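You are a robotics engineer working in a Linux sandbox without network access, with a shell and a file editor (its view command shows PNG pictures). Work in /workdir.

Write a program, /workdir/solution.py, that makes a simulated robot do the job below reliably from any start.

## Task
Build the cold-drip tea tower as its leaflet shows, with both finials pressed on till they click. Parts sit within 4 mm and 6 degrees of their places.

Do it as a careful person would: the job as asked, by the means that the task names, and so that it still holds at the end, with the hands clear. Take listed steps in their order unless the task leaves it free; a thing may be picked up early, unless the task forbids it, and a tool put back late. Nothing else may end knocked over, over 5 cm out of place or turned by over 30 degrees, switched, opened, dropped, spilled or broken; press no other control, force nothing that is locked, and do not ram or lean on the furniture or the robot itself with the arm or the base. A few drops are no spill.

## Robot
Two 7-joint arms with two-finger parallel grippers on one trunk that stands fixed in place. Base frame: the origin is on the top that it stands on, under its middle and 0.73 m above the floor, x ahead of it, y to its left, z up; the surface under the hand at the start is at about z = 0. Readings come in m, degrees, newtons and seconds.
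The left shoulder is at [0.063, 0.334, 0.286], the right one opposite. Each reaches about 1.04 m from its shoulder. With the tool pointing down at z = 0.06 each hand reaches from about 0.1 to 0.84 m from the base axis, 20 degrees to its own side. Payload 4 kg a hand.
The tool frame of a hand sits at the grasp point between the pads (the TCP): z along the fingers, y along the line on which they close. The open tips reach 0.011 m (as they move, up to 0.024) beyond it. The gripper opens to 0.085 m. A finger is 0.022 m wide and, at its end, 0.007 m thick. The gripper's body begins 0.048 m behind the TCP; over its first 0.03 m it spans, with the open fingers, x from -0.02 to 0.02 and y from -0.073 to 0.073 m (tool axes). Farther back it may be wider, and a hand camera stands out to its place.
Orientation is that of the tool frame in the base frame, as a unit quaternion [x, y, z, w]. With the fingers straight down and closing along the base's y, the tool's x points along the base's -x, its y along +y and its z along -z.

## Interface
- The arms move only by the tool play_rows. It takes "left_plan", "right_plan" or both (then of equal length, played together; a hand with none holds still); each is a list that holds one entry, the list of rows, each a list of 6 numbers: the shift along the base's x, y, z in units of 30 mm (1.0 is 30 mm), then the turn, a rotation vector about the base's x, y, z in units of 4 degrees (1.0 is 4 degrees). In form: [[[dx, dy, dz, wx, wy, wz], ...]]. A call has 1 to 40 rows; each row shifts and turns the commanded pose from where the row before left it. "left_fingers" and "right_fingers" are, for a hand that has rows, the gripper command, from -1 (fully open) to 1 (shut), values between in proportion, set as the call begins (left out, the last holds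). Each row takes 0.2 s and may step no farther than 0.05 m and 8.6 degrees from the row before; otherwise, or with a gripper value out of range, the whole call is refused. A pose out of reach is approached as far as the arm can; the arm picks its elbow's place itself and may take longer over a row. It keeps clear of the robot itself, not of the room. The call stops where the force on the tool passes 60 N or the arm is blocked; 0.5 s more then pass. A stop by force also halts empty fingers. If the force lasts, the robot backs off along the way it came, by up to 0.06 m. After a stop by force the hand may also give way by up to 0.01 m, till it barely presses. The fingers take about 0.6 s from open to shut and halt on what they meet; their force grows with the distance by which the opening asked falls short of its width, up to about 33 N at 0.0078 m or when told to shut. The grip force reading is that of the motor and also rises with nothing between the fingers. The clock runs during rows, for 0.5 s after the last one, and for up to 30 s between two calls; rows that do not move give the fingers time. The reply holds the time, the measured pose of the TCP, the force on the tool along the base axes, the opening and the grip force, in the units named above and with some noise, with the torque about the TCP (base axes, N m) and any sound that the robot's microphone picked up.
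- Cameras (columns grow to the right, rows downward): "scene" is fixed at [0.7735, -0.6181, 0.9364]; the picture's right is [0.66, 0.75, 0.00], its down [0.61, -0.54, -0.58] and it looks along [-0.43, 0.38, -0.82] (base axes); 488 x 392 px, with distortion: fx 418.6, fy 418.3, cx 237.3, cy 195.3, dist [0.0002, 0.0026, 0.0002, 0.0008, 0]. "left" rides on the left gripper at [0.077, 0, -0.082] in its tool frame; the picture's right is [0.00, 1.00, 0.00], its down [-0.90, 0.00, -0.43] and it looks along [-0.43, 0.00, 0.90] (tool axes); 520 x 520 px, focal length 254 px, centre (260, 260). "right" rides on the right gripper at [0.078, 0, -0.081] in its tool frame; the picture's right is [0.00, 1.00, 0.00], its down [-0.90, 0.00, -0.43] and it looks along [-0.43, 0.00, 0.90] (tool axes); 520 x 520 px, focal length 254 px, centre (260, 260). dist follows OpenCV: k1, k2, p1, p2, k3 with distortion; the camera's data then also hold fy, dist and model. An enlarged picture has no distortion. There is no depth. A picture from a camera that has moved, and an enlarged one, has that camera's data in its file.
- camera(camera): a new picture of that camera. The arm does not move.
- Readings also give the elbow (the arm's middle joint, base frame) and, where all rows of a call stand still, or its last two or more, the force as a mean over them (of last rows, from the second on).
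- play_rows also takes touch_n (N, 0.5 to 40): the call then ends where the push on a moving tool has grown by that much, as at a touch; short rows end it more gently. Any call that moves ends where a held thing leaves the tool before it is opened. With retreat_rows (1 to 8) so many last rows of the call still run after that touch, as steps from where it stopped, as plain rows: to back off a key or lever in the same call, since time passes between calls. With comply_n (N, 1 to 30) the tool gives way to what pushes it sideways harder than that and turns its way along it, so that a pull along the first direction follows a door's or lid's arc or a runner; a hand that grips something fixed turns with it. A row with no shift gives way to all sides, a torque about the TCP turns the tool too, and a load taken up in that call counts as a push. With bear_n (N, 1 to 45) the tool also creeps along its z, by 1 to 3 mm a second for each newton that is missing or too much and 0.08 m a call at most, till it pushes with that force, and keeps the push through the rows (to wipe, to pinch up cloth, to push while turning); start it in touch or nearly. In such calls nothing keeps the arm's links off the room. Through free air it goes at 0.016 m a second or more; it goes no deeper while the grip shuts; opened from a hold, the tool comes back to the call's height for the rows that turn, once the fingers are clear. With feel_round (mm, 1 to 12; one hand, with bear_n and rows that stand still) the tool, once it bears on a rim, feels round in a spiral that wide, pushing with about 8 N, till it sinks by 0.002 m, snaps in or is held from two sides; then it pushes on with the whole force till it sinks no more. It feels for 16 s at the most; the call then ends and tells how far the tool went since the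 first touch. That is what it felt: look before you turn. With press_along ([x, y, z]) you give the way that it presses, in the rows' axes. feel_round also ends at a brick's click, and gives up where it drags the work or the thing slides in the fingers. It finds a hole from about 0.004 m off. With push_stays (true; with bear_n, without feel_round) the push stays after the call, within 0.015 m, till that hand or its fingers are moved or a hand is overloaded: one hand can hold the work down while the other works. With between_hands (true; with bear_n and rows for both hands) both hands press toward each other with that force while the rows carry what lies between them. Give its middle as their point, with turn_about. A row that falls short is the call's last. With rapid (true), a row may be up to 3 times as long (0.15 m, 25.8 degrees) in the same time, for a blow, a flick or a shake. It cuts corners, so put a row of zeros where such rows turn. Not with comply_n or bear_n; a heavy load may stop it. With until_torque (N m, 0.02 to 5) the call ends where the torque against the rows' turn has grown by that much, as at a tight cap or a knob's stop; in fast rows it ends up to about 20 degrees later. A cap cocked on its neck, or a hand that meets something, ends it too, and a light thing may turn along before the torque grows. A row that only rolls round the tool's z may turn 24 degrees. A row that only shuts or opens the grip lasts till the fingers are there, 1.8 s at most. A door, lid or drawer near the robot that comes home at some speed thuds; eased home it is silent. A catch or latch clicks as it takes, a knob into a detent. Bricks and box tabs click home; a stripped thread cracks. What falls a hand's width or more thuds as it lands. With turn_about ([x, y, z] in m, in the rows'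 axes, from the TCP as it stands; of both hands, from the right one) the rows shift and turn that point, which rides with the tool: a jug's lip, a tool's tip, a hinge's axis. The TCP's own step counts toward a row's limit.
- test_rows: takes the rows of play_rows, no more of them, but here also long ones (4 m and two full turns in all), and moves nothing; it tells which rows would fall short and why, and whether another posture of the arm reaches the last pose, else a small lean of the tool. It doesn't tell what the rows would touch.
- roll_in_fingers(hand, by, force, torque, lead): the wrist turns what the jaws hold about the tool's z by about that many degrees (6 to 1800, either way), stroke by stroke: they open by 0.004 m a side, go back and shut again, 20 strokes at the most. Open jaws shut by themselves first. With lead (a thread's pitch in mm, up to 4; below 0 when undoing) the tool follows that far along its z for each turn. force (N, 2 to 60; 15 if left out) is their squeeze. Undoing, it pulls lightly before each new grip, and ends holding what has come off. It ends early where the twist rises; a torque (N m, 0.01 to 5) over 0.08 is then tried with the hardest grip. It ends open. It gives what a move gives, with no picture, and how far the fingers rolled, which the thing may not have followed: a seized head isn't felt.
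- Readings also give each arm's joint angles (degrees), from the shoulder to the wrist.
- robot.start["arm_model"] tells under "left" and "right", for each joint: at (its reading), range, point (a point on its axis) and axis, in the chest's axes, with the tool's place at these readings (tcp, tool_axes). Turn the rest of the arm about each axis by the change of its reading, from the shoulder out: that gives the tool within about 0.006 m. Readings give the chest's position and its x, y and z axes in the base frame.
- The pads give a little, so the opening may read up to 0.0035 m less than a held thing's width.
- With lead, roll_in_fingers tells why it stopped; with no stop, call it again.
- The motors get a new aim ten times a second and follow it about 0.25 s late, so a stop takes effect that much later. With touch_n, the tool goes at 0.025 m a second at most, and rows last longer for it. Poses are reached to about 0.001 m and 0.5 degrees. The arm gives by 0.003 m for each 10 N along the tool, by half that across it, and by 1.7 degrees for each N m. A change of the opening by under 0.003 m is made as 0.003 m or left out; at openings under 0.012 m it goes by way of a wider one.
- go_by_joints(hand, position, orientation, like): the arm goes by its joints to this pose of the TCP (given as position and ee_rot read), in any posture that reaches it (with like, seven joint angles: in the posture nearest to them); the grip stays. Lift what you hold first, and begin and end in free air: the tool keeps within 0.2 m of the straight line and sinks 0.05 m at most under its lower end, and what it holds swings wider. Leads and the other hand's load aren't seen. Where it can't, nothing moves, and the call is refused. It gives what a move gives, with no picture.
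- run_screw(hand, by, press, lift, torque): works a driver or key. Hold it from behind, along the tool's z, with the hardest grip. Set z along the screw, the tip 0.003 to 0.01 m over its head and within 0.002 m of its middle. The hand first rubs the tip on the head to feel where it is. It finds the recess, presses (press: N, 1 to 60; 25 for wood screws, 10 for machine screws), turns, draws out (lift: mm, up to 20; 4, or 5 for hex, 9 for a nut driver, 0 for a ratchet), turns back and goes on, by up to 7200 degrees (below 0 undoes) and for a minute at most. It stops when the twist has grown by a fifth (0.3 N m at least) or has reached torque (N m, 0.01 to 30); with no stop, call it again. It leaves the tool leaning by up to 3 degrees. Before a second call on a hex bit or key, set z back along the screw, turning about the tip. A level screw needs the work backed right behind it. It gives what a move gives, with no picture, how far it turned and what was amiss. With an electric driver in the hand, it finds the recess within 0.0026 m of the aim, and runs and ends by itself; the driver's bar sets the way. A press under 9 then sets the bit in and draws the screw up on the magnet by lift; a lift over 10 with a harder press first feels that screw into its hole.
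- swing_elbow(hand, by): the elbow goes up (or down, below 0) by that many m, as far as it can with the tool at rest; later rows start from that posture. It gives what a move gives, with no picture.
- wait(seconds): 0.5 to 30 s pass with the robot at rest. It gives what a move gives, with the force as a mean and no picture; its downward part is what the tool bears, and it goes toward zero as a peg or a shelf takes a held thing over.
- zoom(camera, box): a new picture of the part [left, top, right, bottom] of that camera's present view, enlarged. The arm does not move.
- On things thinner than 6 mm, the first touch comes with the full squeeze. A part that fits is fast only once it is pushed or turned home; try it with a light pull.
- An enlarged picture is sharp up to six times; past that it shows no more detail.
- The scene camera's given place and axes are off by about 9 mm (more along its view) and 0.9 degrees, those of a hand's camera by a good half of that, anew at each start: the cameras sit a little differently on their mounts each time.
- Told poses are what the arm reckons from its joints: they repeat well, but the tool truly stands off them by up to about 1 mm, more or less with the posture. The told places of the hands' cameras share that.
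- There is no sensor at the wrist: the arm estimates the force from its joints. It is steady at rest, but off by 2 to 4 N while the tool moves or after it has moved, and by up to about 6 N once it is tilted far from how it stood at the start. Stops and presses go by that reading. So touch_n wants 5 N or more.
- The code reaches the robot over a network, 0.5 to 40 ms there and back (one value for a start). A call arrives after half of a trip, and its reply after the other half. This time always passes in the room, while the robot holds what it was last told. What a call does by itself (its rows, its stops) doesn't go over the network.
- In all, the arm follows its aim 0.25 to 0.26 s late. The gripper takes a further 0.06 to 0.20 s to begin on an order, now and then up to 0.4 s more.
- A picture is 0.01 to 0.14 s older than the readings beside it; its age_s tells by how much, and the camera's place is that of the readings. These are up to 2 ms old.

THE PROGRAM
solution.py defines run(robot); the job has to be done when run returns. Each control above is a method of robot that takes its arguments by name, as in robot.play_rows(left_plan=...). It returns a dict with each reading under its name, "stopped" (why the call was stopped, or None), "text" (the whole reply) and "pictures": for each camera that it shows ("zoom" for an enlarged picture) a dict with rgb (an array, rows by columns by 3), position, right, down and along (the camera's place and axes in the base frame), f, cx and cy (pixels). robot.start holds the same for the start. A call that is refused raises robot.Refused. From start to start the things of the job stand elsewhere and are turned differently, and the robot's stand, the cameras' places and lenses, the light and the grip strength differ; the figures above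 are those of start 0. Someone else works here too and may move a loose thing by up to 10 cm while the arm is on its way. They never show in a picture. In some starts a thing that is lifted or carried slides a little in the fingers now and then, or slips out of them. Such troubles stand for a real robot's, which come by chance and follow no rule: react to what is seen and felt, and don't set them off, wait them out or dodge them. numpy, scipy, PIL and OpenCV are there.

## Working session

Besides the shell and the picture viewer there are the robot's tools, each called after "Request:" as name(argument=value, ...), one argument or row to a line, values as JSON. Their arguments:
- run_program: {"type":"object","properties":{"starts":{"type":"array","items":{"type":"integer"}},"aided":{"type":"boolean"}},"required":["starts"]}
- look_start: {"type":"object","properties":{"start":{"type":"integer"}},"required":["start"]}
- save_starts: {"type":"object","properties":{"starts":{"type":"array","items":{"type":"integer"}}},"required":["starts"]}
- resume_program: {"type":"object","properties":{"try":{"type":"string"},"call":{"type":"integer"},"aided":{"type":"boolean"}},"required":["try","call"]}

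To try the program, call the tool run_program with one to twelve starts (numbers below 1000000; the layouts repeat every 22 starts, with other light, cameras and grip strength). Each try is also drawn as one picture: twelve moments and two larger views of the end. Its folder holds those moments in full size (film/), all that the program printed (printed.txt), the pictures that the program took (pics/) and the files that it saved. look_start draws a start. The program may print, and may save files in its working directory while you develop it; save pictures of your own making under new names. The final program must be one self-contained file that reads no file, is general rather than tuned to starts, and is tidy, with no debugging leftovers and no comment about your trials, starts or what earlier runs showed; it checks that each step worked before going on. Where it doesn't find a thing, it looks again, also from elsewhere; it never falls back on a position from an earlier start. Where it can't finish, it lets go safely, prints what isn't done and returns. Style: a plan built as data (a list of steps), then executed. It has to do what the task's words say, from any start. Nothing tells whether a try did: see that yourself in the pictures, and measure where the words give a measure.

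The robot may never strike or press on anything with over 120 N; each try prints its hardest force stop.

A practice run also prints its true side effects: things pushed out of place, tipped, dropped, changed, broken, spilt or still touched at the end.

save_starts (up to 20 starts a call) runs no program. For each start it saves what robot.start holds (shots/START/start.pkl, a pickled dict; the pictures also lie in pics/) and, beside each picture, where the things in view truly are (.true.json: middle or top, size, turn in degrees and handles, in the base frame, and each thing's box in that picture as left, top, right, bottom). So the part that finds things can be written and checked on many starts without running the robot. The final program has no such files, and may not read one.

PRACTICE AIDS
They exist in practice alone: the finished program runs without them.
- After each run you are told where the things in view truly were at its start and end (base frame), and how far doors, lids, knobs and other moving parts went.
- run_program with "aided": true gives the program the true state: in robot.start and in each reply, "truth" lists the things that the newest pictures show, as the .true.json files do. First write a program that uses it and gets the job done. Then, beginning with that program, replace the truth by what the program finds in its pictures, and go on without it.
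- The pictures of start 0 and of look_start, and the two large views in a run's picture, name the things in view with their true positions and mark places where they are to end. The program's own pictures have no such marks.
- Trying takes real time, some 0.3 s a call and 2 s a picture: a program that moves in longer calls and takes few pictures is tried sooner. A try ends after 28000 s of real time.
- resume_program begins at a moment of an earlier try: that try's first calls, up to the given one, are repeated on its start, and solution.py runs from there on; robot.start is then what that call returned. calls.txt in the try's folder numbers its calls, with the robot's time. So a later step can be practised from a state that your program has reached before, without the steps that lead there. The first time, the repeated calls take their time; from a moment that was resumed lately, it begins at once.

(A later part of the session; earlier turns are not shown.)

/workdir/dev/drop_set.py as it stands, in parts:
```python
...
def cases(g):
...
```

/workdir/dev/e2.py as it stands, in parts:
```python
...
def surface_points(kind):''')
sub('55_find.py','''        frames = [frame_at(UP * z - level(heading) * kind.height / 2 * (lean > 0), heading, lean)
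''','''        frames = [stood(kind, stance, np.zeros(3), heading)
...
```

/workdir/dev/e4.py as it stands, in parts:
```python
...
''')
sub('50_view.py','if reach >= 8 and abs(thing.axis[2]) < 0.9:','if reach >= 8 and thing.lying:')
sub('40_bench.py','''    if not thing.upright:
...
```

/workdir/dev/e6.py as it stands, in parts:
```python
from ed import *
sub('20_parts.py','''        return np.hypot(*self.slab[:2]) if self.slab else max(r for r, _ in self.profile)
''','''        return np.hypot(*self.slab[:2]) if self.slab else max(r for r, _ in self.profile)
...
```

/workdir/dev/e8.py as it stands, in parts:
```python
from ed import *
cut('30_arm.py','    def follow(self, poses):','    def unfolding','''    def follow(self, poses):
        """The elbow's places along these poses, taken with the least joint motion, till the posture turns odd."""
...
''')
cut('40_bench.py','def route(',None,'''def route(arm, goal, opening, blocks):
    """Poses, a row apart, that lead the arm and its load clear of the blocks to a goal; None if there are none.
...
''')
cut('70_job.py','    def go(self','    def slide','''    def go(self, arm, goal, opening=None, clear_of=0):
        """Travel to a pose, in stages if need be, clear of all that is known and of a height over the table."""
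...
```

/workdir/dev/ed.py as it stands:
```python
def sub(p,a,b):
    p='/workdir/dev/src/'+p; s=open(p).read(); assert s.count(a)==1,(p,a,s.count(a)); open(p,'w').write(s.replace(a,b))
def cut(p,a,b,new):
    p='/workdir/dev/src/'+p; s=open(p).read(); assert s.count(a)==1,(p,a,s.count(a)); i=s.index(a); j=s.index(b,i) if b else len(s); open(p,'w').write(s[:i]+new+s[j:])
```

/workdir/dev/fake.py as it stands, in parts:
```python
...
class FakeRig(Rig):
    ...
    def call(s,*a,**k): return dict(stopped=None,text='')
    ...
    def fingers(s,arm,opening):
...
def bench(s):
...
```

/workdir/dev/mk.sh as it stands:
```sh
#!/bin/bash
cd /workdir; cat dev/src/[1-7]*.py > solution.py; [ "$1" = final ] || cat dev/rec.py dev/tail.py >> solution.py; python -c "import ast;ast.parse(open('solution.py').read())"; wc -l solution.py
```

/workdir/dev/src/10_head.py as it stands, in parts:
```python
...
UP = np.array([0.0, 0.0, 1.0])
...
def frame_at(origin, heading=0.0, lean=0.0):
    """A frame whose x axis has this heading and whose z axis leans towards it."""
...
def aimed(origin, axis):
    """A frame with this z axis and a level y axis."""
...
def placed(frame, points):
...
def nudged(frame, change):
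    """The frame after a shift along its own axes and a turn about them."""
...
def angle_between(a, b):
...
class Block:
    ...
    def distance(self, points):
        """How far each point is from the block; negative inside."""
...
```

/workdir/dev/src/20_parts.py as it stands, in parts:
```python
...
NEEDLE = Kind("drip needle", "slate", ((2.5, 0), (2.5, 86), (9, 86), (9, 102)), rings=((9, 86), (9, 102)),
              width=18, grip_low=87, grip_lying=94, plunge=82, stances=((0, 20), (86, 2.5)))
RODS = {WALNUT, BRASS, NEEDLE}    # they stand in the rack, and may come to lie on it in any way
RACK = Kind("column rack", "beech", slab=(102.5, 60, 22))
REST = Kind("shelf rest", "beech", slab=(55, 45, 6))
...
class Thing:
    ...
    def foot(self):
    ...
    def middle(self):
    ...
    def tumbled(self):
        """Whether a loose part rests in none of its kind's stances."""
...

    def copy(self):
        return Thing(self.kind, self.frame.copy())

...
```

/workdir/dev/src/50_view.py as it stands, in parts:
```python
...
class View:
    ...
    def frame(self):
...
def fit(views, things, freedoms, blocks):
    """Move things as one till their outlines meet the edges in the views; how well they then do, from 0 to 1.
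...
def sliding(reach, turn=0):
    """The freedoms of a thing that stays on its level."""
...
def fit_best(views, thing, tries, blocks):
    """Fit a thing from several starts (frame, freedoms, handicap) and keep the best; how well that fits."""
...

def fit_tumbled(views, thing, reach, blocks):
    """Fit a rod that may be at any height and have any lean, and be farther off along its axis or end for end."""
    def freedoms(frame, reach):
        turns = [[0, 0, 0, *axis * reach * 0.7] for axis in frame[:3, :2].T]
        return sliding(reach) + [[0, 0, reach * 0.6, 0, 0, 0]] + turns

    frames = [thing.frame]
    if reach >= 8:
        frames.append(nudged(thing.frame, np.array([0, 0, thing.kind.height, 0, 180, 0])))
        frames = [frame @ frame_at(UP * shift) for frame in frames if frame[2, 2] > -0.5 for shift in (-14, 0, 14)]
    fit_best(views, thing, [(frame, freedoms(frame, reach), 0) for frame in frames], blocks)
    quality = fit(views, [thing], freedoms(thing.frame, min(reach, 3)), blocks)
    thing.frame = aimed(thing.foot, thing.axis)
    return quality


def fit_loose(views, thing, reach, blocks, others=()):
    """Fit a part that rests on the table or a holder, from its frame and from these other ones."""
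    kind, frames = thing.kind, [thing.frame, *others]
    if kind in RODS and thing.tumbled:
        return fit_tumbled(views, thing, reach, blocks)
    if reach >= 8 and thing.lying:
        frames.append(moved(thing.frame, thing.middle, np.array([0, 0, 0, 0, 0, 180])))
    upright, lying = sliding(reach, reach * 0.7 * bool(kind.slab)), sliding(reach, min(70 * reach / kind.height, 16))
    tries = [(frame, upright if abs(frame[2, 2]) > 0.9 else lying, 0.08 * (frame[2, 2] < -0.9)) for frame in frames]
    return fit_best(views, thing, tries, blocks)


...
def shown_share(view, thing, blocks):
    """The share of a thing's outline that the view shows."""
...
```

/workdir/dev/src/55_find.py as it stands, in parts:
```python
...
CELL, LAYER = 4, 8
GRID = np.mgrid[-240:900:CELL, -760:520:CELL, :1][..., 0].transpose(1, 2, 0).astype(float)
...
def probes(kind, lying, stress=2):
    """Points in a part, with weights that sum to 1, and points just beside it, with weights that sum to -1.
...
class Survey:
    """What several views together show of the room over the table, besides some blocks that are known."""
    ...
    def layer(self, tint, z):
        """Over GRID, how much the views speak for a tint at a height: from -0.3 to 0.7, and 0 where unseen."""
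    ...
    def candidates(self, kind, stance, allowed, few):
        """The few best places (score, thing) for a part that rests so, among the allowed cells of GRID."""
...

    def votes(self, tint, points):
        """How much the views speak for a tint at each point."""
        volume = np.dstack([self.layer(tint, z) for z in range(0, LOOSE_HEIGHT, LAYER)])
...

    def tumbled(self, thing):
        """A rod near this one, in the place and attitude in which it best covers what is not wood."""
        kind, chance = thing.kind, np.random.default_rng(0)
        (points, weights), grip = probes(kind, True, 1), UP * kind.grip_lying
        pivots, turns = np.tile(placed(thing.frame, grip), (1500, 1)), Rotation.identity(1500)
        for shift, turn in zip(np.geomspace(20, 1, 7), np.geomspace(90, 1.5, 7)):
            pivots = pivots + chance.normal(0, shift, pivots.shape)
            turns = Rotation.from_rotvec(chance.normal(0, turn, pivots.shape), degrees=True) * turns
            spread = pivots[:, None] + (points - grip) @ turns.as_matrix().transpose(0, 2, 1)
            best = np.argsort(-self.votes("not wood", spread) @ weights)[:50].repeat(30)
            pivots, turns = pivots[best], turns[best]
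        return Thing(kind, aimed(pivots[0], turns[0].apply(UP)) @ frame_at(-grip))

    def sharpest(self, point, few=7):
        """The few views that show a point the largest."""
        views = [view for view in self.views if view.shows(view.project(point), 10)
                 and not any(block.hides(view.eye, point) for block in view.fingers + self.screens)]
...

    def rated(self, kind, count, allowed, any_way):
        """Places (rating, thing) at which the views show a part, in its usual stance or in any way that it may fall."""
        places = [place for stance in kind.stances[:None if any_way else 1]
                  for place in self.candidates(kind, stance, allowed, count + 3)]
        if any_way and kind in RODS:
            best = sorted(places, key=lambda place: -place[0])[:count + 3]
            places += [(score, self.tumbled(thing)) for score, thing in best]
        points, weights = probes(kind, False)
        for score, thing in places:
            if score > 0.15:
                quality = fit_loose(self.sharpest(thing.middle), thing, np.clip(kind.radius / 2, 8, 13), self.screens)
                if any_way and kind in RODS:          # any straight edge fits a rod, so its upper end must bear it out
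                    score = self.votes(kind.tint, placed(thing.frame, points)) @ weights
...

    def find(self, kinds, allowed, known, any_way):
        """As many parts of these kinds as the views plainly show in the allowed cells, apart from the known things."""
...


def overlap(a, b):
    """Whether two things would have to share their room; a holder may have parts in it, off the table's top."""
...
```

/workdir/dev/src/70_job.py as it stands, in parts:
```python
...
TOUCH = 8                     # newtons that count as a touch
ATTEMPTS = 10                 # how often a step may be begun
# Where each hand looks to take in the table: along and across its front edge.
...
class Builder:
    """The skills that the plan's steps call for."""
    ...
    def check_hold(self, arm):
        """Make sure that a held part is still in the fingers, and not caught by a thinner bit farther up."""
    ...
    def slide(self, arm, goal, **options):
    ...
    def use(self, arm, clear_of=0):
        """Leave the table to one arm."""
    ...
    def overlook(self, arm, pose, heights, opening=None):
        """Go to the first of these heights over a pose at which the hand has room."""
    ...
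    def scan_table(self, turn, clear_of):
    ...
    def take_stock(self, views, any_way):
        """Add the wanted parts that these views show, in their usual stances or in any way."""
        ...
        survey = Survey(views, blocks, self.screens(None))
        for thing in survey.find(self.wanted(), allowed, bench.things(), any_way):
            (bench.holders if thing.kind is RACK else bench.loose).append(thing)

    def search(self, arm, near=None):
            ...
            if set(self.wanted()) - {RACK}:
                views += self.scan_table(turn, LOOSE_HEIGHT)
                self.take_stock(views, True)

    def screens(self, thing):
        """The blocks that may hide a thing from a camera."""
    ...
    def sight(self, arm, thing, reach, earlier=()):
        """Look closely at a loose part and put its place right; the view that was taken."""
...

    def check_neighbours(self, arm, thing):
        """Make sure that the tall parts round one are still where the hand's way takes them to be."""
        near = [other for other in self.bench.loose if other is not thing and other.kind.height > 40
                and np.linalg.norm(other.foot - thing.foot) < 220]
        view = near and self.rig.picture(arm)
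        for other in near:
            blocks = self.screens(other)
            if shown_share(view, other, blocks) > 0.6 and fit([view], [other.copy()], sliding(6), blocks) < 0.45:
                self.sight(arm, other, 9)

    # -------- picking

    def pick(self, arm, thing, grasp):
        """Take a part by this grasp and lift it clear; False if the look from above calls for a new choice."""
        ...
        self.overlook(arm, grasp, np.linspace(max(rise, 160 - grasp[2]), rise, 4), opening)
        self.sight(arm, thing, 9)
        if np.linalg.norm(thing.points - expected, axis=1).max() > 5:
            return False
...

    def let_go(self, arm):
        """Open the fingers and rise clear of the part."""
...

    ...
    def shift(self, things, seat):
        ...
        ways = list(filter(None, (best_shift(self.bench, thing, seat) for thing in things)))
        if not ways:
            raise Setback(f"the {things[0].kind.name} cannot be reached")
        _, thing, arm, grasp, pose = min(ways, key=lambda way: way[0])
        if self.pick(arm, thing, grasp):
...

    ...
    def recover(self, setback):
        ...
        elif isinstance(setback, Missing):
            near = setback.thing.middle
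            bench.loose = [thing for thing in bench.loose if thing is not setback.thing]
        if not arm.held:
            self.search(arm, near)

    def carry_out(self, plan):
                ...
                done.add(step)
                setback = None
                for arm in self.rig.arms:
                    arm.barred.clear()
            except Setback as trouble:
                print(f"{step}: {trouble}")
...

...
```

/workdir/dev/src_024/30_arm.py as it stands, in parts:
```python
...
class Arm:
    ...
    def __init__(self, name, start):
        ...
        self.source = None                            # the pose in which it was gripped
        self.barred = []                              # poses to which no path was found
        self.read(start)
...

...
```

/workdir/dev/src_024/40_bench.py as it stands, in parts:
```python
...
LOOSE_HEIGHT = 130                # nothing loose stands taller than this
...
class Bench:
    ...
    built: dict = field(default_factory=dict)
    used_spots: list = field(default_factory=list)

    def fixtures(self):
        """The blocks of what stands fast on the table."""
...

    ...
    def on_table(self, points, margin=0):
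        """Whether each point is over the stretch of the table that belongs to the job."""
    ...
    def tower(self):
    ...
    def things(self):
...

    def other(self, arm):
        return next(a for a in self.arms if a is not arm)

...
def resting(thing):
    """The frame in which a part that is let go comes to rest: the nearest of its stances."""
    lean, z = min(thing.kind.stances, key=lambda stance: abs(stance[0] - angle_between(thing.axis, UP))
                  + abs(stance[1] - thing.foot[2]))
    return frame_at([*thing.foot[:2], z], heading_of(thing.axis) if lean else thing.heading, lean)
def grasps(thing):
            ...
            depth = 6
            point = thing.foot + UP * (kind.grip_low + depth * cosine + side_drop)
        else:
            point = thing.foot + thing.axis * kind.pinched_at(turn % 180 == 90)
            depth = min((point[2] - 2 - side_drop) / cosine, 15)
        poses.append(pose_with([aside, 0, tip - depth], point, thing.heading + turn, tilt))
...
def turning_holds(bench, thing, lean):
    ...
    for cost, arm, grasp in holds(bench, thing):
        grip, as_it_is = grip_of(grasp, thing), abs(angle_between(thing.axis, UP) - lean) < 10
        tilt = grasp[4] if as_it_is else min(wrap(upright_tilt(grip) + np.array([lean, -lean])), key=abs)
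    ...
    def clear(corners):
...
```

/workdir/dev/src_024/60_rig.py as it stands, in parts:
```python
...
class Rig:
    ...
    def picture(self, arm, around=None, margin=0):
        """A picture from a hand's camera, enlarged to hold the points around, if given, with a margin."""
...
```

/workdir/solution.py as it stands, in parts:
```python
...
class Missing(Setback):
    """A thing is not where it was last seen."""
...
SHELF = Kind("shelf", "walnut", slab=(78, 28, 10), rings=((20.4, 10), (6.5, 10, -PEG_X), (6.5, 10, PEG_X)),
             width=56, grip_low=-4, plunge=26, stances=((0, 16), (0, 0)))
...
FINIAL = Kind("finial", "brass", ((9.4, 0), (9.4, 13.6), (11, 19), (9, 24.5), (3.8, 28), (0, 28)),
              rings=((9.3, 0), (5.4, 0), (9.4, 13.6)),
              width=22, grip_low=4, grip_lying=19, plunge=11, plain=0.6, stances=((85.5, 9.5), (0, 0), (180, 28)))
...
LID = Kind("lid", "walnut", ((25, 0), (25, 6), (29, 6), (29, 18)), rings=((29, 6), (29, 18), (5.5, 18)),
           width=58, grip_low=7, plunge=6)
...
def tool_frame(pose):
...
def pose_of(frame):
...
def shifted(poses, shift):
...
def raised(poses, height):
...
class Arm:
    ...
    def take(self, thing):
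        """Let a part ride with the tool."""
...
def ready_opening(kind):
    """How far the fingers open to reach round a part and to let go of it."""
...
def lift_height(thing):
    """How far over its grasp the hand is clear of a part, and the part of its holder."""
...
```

```bash
cd /workdir/dev; cat > t38.py <<'E'
from drop_set import *
want=sys.argv[1:]
for run,i,kind,near,b,vs,T in cases('025*'):
    if '%s:%d'%(run[-2:],i) not in want: continue
    print('==',run,i,kind.name,[(t[-1]['centre'],t[-1]['tilt']) for t in T.values()])
    b.loose=[o for o in b.loose if o.kind not in RODS or not o.tumbled]
    B=Builder.__new__(Builder); B.bench=b; bench=b
    blocks = bench.fixtures() + [block for thing in bench.tower() + bench.loose for block in thing.blocks()]
    allowed = bench.on_table(GRID) & np.all([block.distance(GRID + UP * 10) > 4 for block in blocks], axis=0)
    s=Survey(vs,blocks,B.screens(None))
    places=[p for st in kind.stances for p in s.candidates(kind,st,allowed,4)]
    places.sort(key=lambda p:-p[0]); points,weights=probes(kind,False)
    for sc,th in places[:6]:
        tu=s.tumbled(th); m0=tu.middle.round(); l0=tu.lean; q=fit_loose(s.sharpest(tu.middle),tu,8,s.screens)
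        print('%.2f'%sc,th.middle.round(),'%.0f'%th.lean,'->',m0,'%.0f'%l0,'->',tu.middle.round(),'%.0f'%tu.lean,'q %.2f'%q,'votes %.2f'%(s.votes(kind.tint,placed(tu.frame,points))@weights),[o.kind.name for o in b.things() if overlap(tu,o)])
E
python t38.py 22:648 28:509 28:619 26:626
```

```text
== 025_start22 648 drip needle [([0.495, -0.204, 0.019], 101)]
0.15 [ 392. -112.    6.] 86 -> [ 493. -203.   19.] 103 -> [ 496. -202.   14.] 96 q 0.62 votes 0.05 []
0.15 [ 768. -372.   71.] 0 -> [ 728. -324.  117.] 102 -> [ 728. -304.  122.] 71 q 0.49 votes 0.07 []
0.15 [ 460. -136.    6.] 86 -> [ 461. -198.   50.] 167 -> [ 466. -195.   34.] 14 q 0.31 votes 0.01 []
0.15 [496. -80.   6.] 86 -> [544. -64.  86.] 144 -> [530. -68.  76.] 31 q 0.26 votes -0.00 []
0.14 [ 404. -180.    6.] 86 -> [ 463. -199.   50.] 166 -> [ 456. -188.   31.] 17 q 0.34 votes 0.03 []
0.13 [ 732. -352.   71.] 0 -> [ 721. -382.   97.] 58 -> [ 721. -374.  100.] 60 q 0.49 votes 0.15 []
== 025_start26 626 brass column [([0.556, -0.231, 0.028], 90), ([0.549, -0.206, 0.059], 0)]
0.23 [ 556. -232.    8.] 90 -> [ 559. -235.   26.] 83 -> [ 573. -244.   21.] 89 q 0.56 votes 0.34 []
0.19 [ 584. -260.   53.] 0 -> [ 559. -235.   29.] 84 -> [ 556. -231.   21.] 87 q 0.56 votes 0.31 []
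0.17 [ 548. -220.   53.] 0 -> [ 560. -234.   27.] 82 -> [ 556. -231.   21.] 87 q 0.55 votes 0.31 []
0.16 [ 580. -252.    8.] 90 -> [ 559. -234.   26.] 95 -> [ 573. -244.   21.] 89 q 0.56 votes 0.34 []
0.15 [ 524. -204.    8.] 90 -> [ 559. -234.   25.] 84 -> [ 556. -231.   21.] 87 q 0.55 votes 0.31 []
0.15 [ 584. -260.   59.] 0 -> [ 560. -235.   27.] 82 -> [ 556. -231.   21.] 87 q 0.55 votes 0.31 []
== 025_start28 509 walnut column [([0.631, 0.268, 0.058], 48), ([0.57, 0.318, 0.067], 0)]
0.29 [628. 260.  10.] 90 -> [632. 271.  60.] 51 -> [631. 268.  58.] 48 q 0.71 votes 0.24 ['brass column']
0.26 [636. 292.  10.] 90 -> [633. 270.  64.] 129 -> [631. 268.  58.] 48 q 0.72 votes 0.24 ['brass column']
0.24 [628. 256.  66.] 0 -> [632. 272.  62.] 50 -> [631. 268.  58.] 48 q 0.71 votes 0.24 ['brass column']
0.23 [628. 260.  60.] 0 -> [633. 271.  65.] 51 -> [631. 268.  58.] 48 q 0.71 votes 0.24 ['brass column']
0.20 [644. 308.  60.] 0 -> [632. 270.  62.] 53 -> [631. 268.  58.] 48 q 0.71 votes 0.24 ['brass column']
0.18 [644. 308.  66.] 0 -> [632. 272.  60.] 51 -> [631. 268.  58.] 48 q 0.71 votes 0.24 ['brass column']
== 025_start28 619 brass column [([0.589, 0.199, 0.008], 90), ([0.507, 0.259, 0.028], 90)]
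0.45 [588. 200.   8.] 90 -> [588. 199.   9.] 93 -> [589. 206.  10.] 92 q 0.58 votes 0.10 []
0.36 [620. 200.   8.] 90 -> [591. 200.   7.] 90 -> [589. 206.  10.] 92 q 0.58 votes 0.10 []
0.34 [500. 264.   8.] 90 -> [504. 259.  28.] 93 -> [508. 266.  31.] 90 q 0.56 votes 0.07 []
0.27 [532. 260.   8.] 90 -> [595. 289.  14.] 106 -> [603. 299.  18.] 106 q 0.00 votes -0.04 []
0.22 [532. 256.  53.] 0 -> [504. 259.  28.] 94 -> [508. 266.  31.] 90 q 0.55 votes 0.07 []
0.21 [532. 256.  59.] 0 -> [512. 259.  19.] 112 -> [499. 260.  24.] 112 q 0.00 votes 0.46 []
```

```bash
cd /workdir/dev; python - <<'E'
from ed import *
cut('55_find.py','    def rated(','    def find(','''    def rated(self, kind, count, allowed, any_way):
        """Places (rating, thing) at which the views show a part, in its usual stance or in any way that it may fall."""
        places = [place for stance in kind.stances[:None if any_way else 1]
                  for place in self.candidates(kind, stance, allowed, count + 3)]
        if any_way and kind in RODS:
            places += [self.tumbled(thing) for _, thing in sorted(places, key=lambda place: -place[0])[:count + 3]]
        for score, thing in places:
            reach = 4 if thing.tumbled else np.clip(kind.radius / 2, 8, 13)
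            if score > 0.15 and (quality := fit_loose(self.sharpest(thing.middle), thing, reach, self.screens)) > 0.3:
                yield quality + score / 4 - 0.08 * thing.tumbled, thing

''')
cut('55_find.py','    def tumbled(self, thing):','    def sharpest','''    def tumbled(self, thing):
        """Near a rod, the place and attitude (score, thing) in which it best covers what is not wood."""
        kind, chance = thing.kind, np.random.default_rng(0)
        (points, weights), grip = probes(kind, True, 1), UP * kind.grip_lying
        volume = np.dstack([self.layer("not wood", z) for z in range(0, LOOSE_HEIGHT, LAYER)])
        pivots, turns = np.tile(placed(thing.frame, grip), (1500, 1)), Rotation.identity(1500)
        for shift, turn in zip(np.geomspace(20, 1, 7), np.geomspace(90, 1.5, 7)):
            pivots = pivots + chance.normal(0, shift, pivots.shape)
            turns = Rotation.from_rotvec(chance.normal(0, turn, pivots.shape), degrees=True) * turns
            spread = pivots[:, None] + (points - grip) @ turns.as_matrix().transpose(0, 2, 1)
            scores = weights @ map_coordinates(volume, ((spread - GRID[0, 0]) / [CELL, CELL, LAYER]).T, order=1)
            best = np.argsort(-scores)[:50].repeat(30)
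            pivots, turns = pivots[best], turns[best]
        return scores.max(), Thing(kind, aimed(pivots[0], turns[0].apply(UP)) @ frame_at(-grip))

''')
cut('55_find.py','    def votes(','    def tumbled','')
cut('50_view.py','''    frames = [thing.frame]
    if reach >= 8:
        frames.append(nudged''','    fit_best(views, thing, [(frame, freedoms','''    frames = [thing.frame, nudged(thing.frame, np.array([0, 0, thing.kind.height, 0, 180, 0]))]
    frames = [frame for frame in frames if frame[2, 2] > -0.5] or frames
    if reach >= 8:
        frames = [frame @ frame_at(UP * shift) for frame in frames for shift in (-14, 0, 14)]
''')
E
python t36.py '025*' walnut brass drip
```

```text
22 508 walnut column tilt 35  | q 0.76 [ 0.9  0.1 -0.6] lean 35 T 4.3s
22 543 walnut column tilt 35  | q 0.75 [ 1.1  0.3 -1.2] lean 35 T 4.5s
22 578 brass column  tilt 90  | q 0.62 [ 1.   0.7 -0.9] lean 90 T 4.4s
22 613 brass column  tilt 90  | q 0.61 [ 0.8  0.7 -1.3] lean 90 T 5.7s
22 648 drip needle   tilt 101  | q 0.57 [-0.1  1.   0.7] lean 104 T 4.0s
24 513 walnut column tilt 90  | q 0.74 [ 1.1  1.5 -1.2] lean 90 T 4.3s
24 548 walnut column tilt 90  | q 0.39 [-717.6 -970.5  723.5] lean 87 T 3.9s
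24 583 brass column  tilt 0  | q 0.74 [ 0.1  1.4 -0.2] lean 0 T 3.9s
24 618 brass column  tilt 0  | q 0.67 [  0.1   1.6 -14. ] lean 0  3.9s
24 653 drip needle   tilt 1  | q 0.60 [0.5 2.2 0. ] lean 0  3.2s
26 556 walnut column tilt 36  | q 0.58 [ -5.8  -3.4 -11.4] lean 36 T 4.7s
26 591 walnut column NOT FOUND [([0.677, -0.198, 0.065], 37), ([1.061, 0.368, -0.72], 90)]
26 626 brass column  tilt 90  | q 0.53 [-0.1  0.1  0.5] lean 86 T 4.8s
26 661 brass column  tilt 90  | q 0.43 [ 1.   0.  -3.8] lean 87 T 4.5s
26 696 drip needle   tilt 1  | q 0.55 [0.2 1.  0. ] lean 0  3.4s
28 509 walnut column tilt 48  | q 0.36 [ -3.3 -11.9   8.5] lean 0  4.3s
28 544 walnut column tilt 48  | q 0.49 [-764.1 -205.   -48. ] lean 90  4.3s
28 579 brass column  tilt 90  | q 0.64 [ 0.7 -0.2 -0.1] lean 90 T 4.4s
28 619 brass column  tilt 90  | q 0.64 [ 0.5  0.1 -0.2] lean 90 T 4.7s
28 654 drip needle   tilt 0  | q 0.55 [-0.5 -0.3  0. ] lean 0  3.8s
```

```bash
cd /workdir/dev; python - <<'E'
from ed import *
sub('55_find.py','''            reach = 4 if thing.tumbled else np.clip(kind.radius / 2, 8, 13)
''','')
sub('55_find.py','''        for score, thing in places:
''','''        reach = np.clip(kind.radius / 2, 8, 13)
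        for score, thing in places:
''')
sub('50_view.py','''    if reach >= 8:
        frames = [frame @''','''    if reach > 8:
        frames = [frame @''')
E
python t36.py '025*' walnut brass drip; python t38.py 26:591 2>&1 | tail -3
```

```text
22 508 walnut column tilt 35  | q 0.76 [ 0.9  0.1 -0.6] lean 35 T 4.5s
22 543 walnut column tilt 35  | q 0.75 [ 1.1  0.3 -1.2] lean 35 T 5.1s
22 578 brass column  tilt 90  | q 0.62 [ 1.   0.7 -0.9] lean 90 T 4.7s
22 613 brass column  tilt 90  | q 0.61 [ 0.8  0.7 -1.3] lean 90 T 5.6s
22 648 drip needle   tilt 101  | q 0.62 [ 1.   1.5 -5.2] lean 96 T 3.7s
24 513 walnut column tilt 90  | q 0.74 [ 1.1  1.5 -1.2] lean 90 T 4.1s
24 548 walnut column tilt 90  | q 0.00 [-730.1 -965.8  727.7] lean 95 T 3.6s
24 583 brass column  tilt 0  | q 0.74 [ 0.1  1.4 -0.1] lean 0 T 3.8s
24 618 brass column  tilt 0  | q 0.67 [  0.1   1.6 -14. ] lean 0  3.9s
24 653 drip needle   tilt 1  | q 0.60 [0.5 2.2 0. ] lean 0  3.2s
26 556 walnut column tilt 36  | q 0.36 [ 0.8  1.7 -4.2] lean 18 T 4.5s
26 591 walnut column NOT FOUND [([0.677, -0.198, 0.065], 37), ([1.061, 0.368, -0.72], 90)]
26 626 brass column  tilt 90  | q 0.00 [-0.4  0.1 -7. ] lean 87 T 4.2s
26 661 brass column  tilt 90  | q 0.46 [ 0.3 -0.4 -1. ] lean 90 T 4.4s
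26 696 drip needle   tilt 1  | q 0.55 [0.2 1.  0. ] lean 0  3.5s
28 509 walnut column tilt 48  | q 0.36 [ -3.3 -11.9   8.5] lean 0  4.4s
28 544 walnut column tilt 48  | q 0.63 [ 3.2  8.8 -9. ] lean 49 T 4.3s
28 579 brass column  tilt 90  | q 0.64 [ 0.6 -0.2 -0.1] lean 90 T 4.5s
28 619 brass column  tilt 90  | q 0.55 [-0.2  6.4  0. ] lean 90  4.8s
28 654 drip needle   tilt 0  | q 0.55 [-0.5 -0.3  0. ] lean 0  3.9s
    tu=s.tumbled(th); m0=tu.middle.round(); l0=tu.lean; q=fit_loose(s.sharpest(tu.middle),tu,8,s.screens)
                         ^^^^^^^^^
AttributeError: 'tuple' object has no attribute 'middle'
```

```bash
cd /workdir/dev; python - <<'E'
from ed import *
sub('55_find.py','''(score, thing) in which it best covers what is not wood."""''','''(score, thing) for which the tints speak most."""''')
sub('55_find.py','''        volume = np.dstack([self.layer("not wood", z) for z''','''        tint = "not wood" if kind is NEEDLE else kind.tint
        volume = np.dstack([self.layer(tint, z) for z''')
sub('20_parts.py','slab=(102.5, 60, 22)','slab=(102.5, 60, 20)')
# grasps
sub('40_bench.py','point = thing.foot + UP * (kind.grip_low + depth * cosine + side_drop)','point = thing.foot + thing.axis * (kind.grip_low + depth * cosine + side_drop)')
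sub('40_bench.py','depth = min((point[2] - 2 - side_drop) / cosine, 15)','depth = min((min(point[2], kind.width / 2) - (4 if thing.tumbled else 2) - side_drop) / cosine, 15)')
sub('40_bench.py','''key=lambda stance: abs(stance[0] - angle_between(thing.axis, UP))
                  + abs(stance[1] - thing.foot[2]))''','''key=lambda stance: abs(stance[0] - thing.lean) + abs(stance[1] - thing.foot[2]))''')
sub('40_bench.py','abs(angle_between(thing.axis, UP) - lean) < 10','abs(thing.lean - lean) < 10')
E
python t36.py '025*' walnut brass drip
```

```text
22 508 walnut column tilt 35  | q 0.62 [ 5.6 -1.6 -7.7] lean 35 T 4.5s
22 543 walnut column tilt 109  | q 0.75 [ 0.4  0.4 -0.9] lean 108 T 4.8s
22 578 brass column  tilt 90  | q 0.58 [ 1.2 -0.  -2.3] lean 93 T 4.5s
22 613 brass column  tilt 90  | q 0.53 [3.1 7.1 5.3] lean 89 T 5.6s
22 648 drip needle   tilt 101  | q 0.62 [ 1.   1.5 -5.2] lean 96 T 3.7s
24 513 walnut column tilt 90  | q 0.74 [ 1.1  1.5 -1.2] lean 90 T 4.9s
24 548 walnut column tilt 90  | q 0.33 [-265.   -69.6  736.6] lean 81 T 3.4s
24 583 brass column  tilt 0  | q 0.74 [0.1 1.4 0.3] lean 0 T 4.1s
24 618 brass column  tilt 0  | q 0.67 [  0.1   1.6 -14. ] lean 0  4.6s
24 653 drip needle   tilt 1  | q 0.60 [0.5 2.2 0. ] lean 0  3.6s
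26 556 walnut column tilt 36  | q 0.57 [ -5.9  -3.5 -11.4] lean 37 T 4.7s
26 591 walnut column tilt 37  | q 0.69 [-0.8 -0.2 -2.2] lean 36 T 4.5s
26 626 brass column  tilt 90  | q 0.55 [-0.5  0.  -7.2] lean 87 T 4.7s
26 661 brass column  tilt 101  | q 0.56 [-0.3  0.4 -1.2] lean 101 T 4.8s
26 696 drip needle   tilt 1  | q 0.54 [0.2 1.  0. ] lean 0  3.5s
28 509 walnut column tilt 48  | q 0.62 [ 2.5  6.6 -5.7] lean 49 T 4.4s
28 544 walnut column tilt 48  | q 0.64 [ 2.1  5.3 -6. ] lean 49 T 4.4s
28 579 brass column  tilt 90  | q 0.63 [ 0.6 -0.2 -0.1] lean 90 T 4.4s
28 619 brass column  tilt 90  | q 0.63 [ 0.5  0.1 -0.2] lean 90 T 5.4s
28 654 drip needle   tilt 0  | q 0.55 [-0.5 -0.3  0. ] lean 0  3.9s
```

```bash
cd /workdir/dev; python - <<'E'
from ed import *
cut('50_view.py','def fit_tumbled(','def fit_loose','''def fit_tumbled(views, thing, reach, blocks):
    """Fit a rod that may be at any height and have any lean; with a long reach, also farther along or end for end."""
    def freedoms(frame, reach):
        turns = [[0, 0, 0, *axis * reach * 0.7] for axis in frame[:3, :2].T]
        return sliding(reach) + [[0, 0, reach * 0.6, 0, 0, 0]] + turns

    if reach >= 8:
        ways = [thing.frame, nudged(thing.frame, np.array([0, 0, thing.kind.height, 0, 180, 0]))]
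        fit_best(views, thing, [(way @ frame_at(UP * shift), freedoms(way, reach), 0.05 * bool(shift))
                                for way in ways if way[2, 2] > -0.71 for shift in (-14, 0, 14)], blocks)
    quality = fit(views, [thing], freedoms(thing.frame, min(reach, 4)), blocks)
    if thing.lying:
        thing.frame = aimed(thing.foot, thing.axis)
    return quality


''')
cut('55_find.py','    def rated(','def overlap','''    def places(self, kind, few, allowed, any_way):
        """Likely places (score, thing) for a part, in its usual stance or in any way that it may have fallen."""
        places = [place for stance in kind.stances[:None if any_way else 1]
                  for place in self.candidates(kind, stance, allowed, few)]
        if any_way and kind in RODS:
            places += [self.tumbled(thing) for _, thing in sorted(places, key=lambda place: -place[0])[:few]]
        return [place for place in places if place[0] > 0.15]

    def find(self, kinds, allowed, known, any_way, mistaken):
        """As many parts of these kinds as the views plainly show in the allowed cells, apart from the known things.

        A place counts for less each time that it has already proved mistaken.
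        """
        rated, kinds, found = [], list(kinds), []
        for kind in dict.fromkeys(kinds):
            for score, thing in self.places(kind, kinds.count(kind) + 3, allowed, any_way):
                quality = fit_loose(self.sharpest(thing.middle), thing, np.clip(kind.radius / 2, 8, 13), self.screens)
                quality -= 0.1 * sum(old.kind is kind and thing.apart(old) < 10 for old in mistaken)
                if quality > 0.3:
                    rated.append((quality + score / 4 - 0.08 * thing.tumbled, thing))
        for _, thing in sorted(rated, key=lambda pair: -pair[0]):
            if thing.kind in kinds and not any(overlap(thing, other) for other in known + found):
                kinds.remove(thing.kind)
                found.append(thing)
        return found


''')
sub('20_parts.py','''    def copy(self):''','''    def apart(self, other):
        """How far its foot or its top is from those of another thing."""
        return max(np.linalg.norm(self.foot - other.foot), np.linalg.norm(self.top - other.top))

    def copy(self):''')
sub('40_bench.py','''    used_spots: list = field(default_factory=list)
''','''    used_spots: list = field(default_factory=list)
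    mistaken: list = field(default_factory=list)      # parts that were missed in their places during this step
''')
sub('70_job.py','bench.things(), any_way):','bench.things(), any_way, bench.mistaken):')
sub('70_job.py','''                views += self.scan_table(turn, LOOSE_HEIGHT)
                self.take_stock(views, True)
''','''                views += self.scan_table(turn, LOOSE_HEIGHT)
                self.take_stock(views, True)
                self.bench.mistaken.clear()
''')
cut('70_job.py','    def check_neighbours','    # -------- picking','''    def check_neighbours(self, arm, thing):
        """Make sure that the tall parts round one are still where the hand's way takes them to be."""
        near = [other for other in self.bench.loose if other is not thing and other.kind.height > 40
                and np.linalg.norm(other.foot - thing.foot) < 220
                and not any(other.apart(old) < 10 for old in self.bench.mistaken)]
        view = near and self.rig.picture(arm)
        for other in near:
            blocks = self.screens(other)
            if shown_share(view, other, blocks) > 0.6 and all(
                    fit([view], [other.copy()], sliding(reach), blocks) < 0.45 for reach in (2, 6)):
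                self.sight(arm, other, 9)

''')
sub('70_job.py','''            near = setback.thing.middle
''','''            near = setback.thing.middle
            bench.mistaken.append(setback.thing)
''')
sub('70_job.py','''                setback = None
                for arm in self.rig.arms:
                    arm.barred.clear()
''','''                setback = None
                self.bench.forget_setbacks()
''')
sub('40_bench.py','''    def other(self, arm):''','''    def forget_setbacks(self):
        for record in [self.mistaken] + [arm.barred for arm in self.arms]:
            record.clear()

    def other(self, arm):''')
sub('70_job.py','''        if not ways:
            raise''','''        if not ways:
            self.bench.forget_setbacks()
            raise''')
sub('70_job.py','''        self.sight(arm, thing, 9)
        if np.linalg.norm(thing.points''','''        if any(thing.apart(old) < 10 for old in self.bench.mistaken):
            arm.barred.append(grasp)          # should this go wrong again, it is next tried from another side
        self.sight(arm, thing, 9)
        if np.linalg.norm(thing.points''')
sub('70_job.py','ATTEMPTS = 10 ','ATTEMPTS = 12 ')
sub('30_arm.py','# poses to which no path was found','# poses that have not worked out during this step')
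E
python t36.py '025*' walnut brass drip
```

```text
22 508 walnut column tilt 35  | q 0.76 [ 0.9  0.1 -0.6] lean 35 T 5.8s
22 543 walnut column tilt 109  | q 0.75 [ 0.4  0.4 -0.9] lean 108 T 6.6s
22 578 brass column  tilt 90  | q 0.64 [ 1.   0.7 -0.7] lean 90 T 6.7s
22 613 brass column  tilt 90  | q 0.56 [-18.2  -6.8  -1.9] lean 90 T 8.3s
22 648 drip needle   tilt 101  | q 0.62 [ 1.   1.5 -5.2] lean 96 T 4.8s
24 513 walnut column tilt 90  | q 0.74 [ 1.1  1.5 -1.2] lean 90 T 7.3s
24 548 walnut column tilt 90  | q 0.33 [-265.2  -69.1  735.9] lean 82 T 4.6s
24 583 brass column  tilt 0  | q 0.74 [0.1 1.4 0.1] lean 0 T 5.1s
24 618 brass column  tilt 0  | q 0.67 [  0.1   1.6 -14. ] lean 0  5.3s
24 653 drip needle   tilt 1  | q 0.60 [0.5 2.2 0. ] lean 0  3.9s
26 556 walnut column tilt 36  | q 0.69 [-1.   0.2 -3.2] lean 36 T 5.8s
26 591 walnut column tilt 37  | q 0.69 [-0.8 -0.2 -2.2] lean 36 T 5.5s
26 626 brass column  tilt 90  | q 0.55 [-0.5  0.  -7.1] lean 87 T 6.9s
26 661 brass column  tilt 101  | q 0.56 [-0.3  0.4 -1.2] lean 101 T 7.4s
26 696 drip needle   tilt 1  | q 0.54 [0.2 1.  0. ] lean 0  5.1s
28 509 walnut column tilt 48  | q 0.36 [ -3.3 -11.9   8.5] lean 0  6.5s
28 544 walnut column tilt 48  | q 0.49 [-764.1 -205.   -48. ] lean 90  6.9s
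28 579 brass column  tilt 90  | q 0.63 [ 0.6 -0.2 -0.1] lean 90 T 6.5s
28 619 brass column  tilt 90  | q 0.63 [ 0.5  0.1 -0.2] lean 90 T 8.0s
28 654 drip needle   tilt 0  | q 0.55 [-0.5 -0.3  0. ] lean 0  6.0s
```

```bash
cd /workdir/dev; python - <<'E'
from ed import *
cut('70_job.py','    def pick(self','    def let_go','''    def take_hold(self, arm, thing, grasp):
        """Shut the fingers on a part by this grasp; False if the look from above calls for a new choice."""
        rise, opening = lift_height(thing), ready_opening(thing.kind)
        hold, expected = np.linalg.inv(thing.frame) @ tool_frame(grasp), thing.points
        self.overlook(arm, grasp, np.linspace(max(rise, 160 - grasp[2]), rise, 4), opening)
        self.sight(arm, thing, 9)
        if np.linalg.norm(thing.points - expected, axis=1).max() > 5:
            return False
        self.check_neighbours(arm, thing)
        self.slide(arm, raised(pose_of(thing.frame @ hold), rise), stride=5, touch_n=TOUCH)
        view = self.sight(arm, thing, 4)
        self.slide(arm, raised(pose_of(thing.frame @ hold), rise))
        self.slide(arm, pose_of(thing.frame @ hold), stride=5, touch_n=TOUCH)
        self.sight(arm, thing, 1.5, [view])
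        self.slide(arm, pose_of(thing.frame @ hold))
        self.rig.fingers(arm, 0)
        if not -4.5 < arm.opening - thing.kind.width < 7:
            self.rig.fingers(arm, opening)
            raise Missing(thing)
        return True

    def pick(self, arm, thing, grasp):
        """Take a part and lift it clear; whether it is in the hand. A grasp that goes wrong is not chosen again."""
        self.use(arm)
        try:
            if not self.take_hold(arm, thing, grasp):
                return False
        except Setback:
            arm.barred.append(grasp)
            raise
        self.bench.loose.remove(thing)
        arm.take(thing)
        self.rise(arm, lift_height(thing))
        return True

''')
E
cat > drop2_tail.py <<'E'

# ---- dev only: let parts fall once at the end of the first lift
_pick0 = Builder.pick; _DROPPED = []
def _pick(self, arm, thing, grasp):
    ok = _pick0(self, arm, thing, grasp); n = len(self.bench.built)
    if ok and n not in _DROPPED and thing.kind not in (FINIAL, SHELF, LID):
        _DROPPED.append(n); rng = np.random.default_rng(n + int(abs(self.bench.base.foot[0]) * 10))
        self.slide(arm, shifted(pose_of(arm.aim), [*rng.normal(0, 1.0, 2), 0]))
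        self.rig.fingers(arm, min(arm.opening + 7, 85)); self.rig.call('wait', seconds=1); self.rig.fingers(arm, 0)
        print('dropped', thing.kind.name); self.check_hold(arm)
    return ok
Builder.pick = _pick
E
./mk.sh; cat drop2_tail.py >> ../solution.py; python fake.py 3 8 2>&1 | tail -8
```

```text
2078 solution.py
3 ok ['fin:l38>-47', 'fin:l-42>42'] u14 311s 13s
8 ok ['fin:l43>-41', 'fin:r15>15', 'fin:r43>-41'] u14 341s 20s
```

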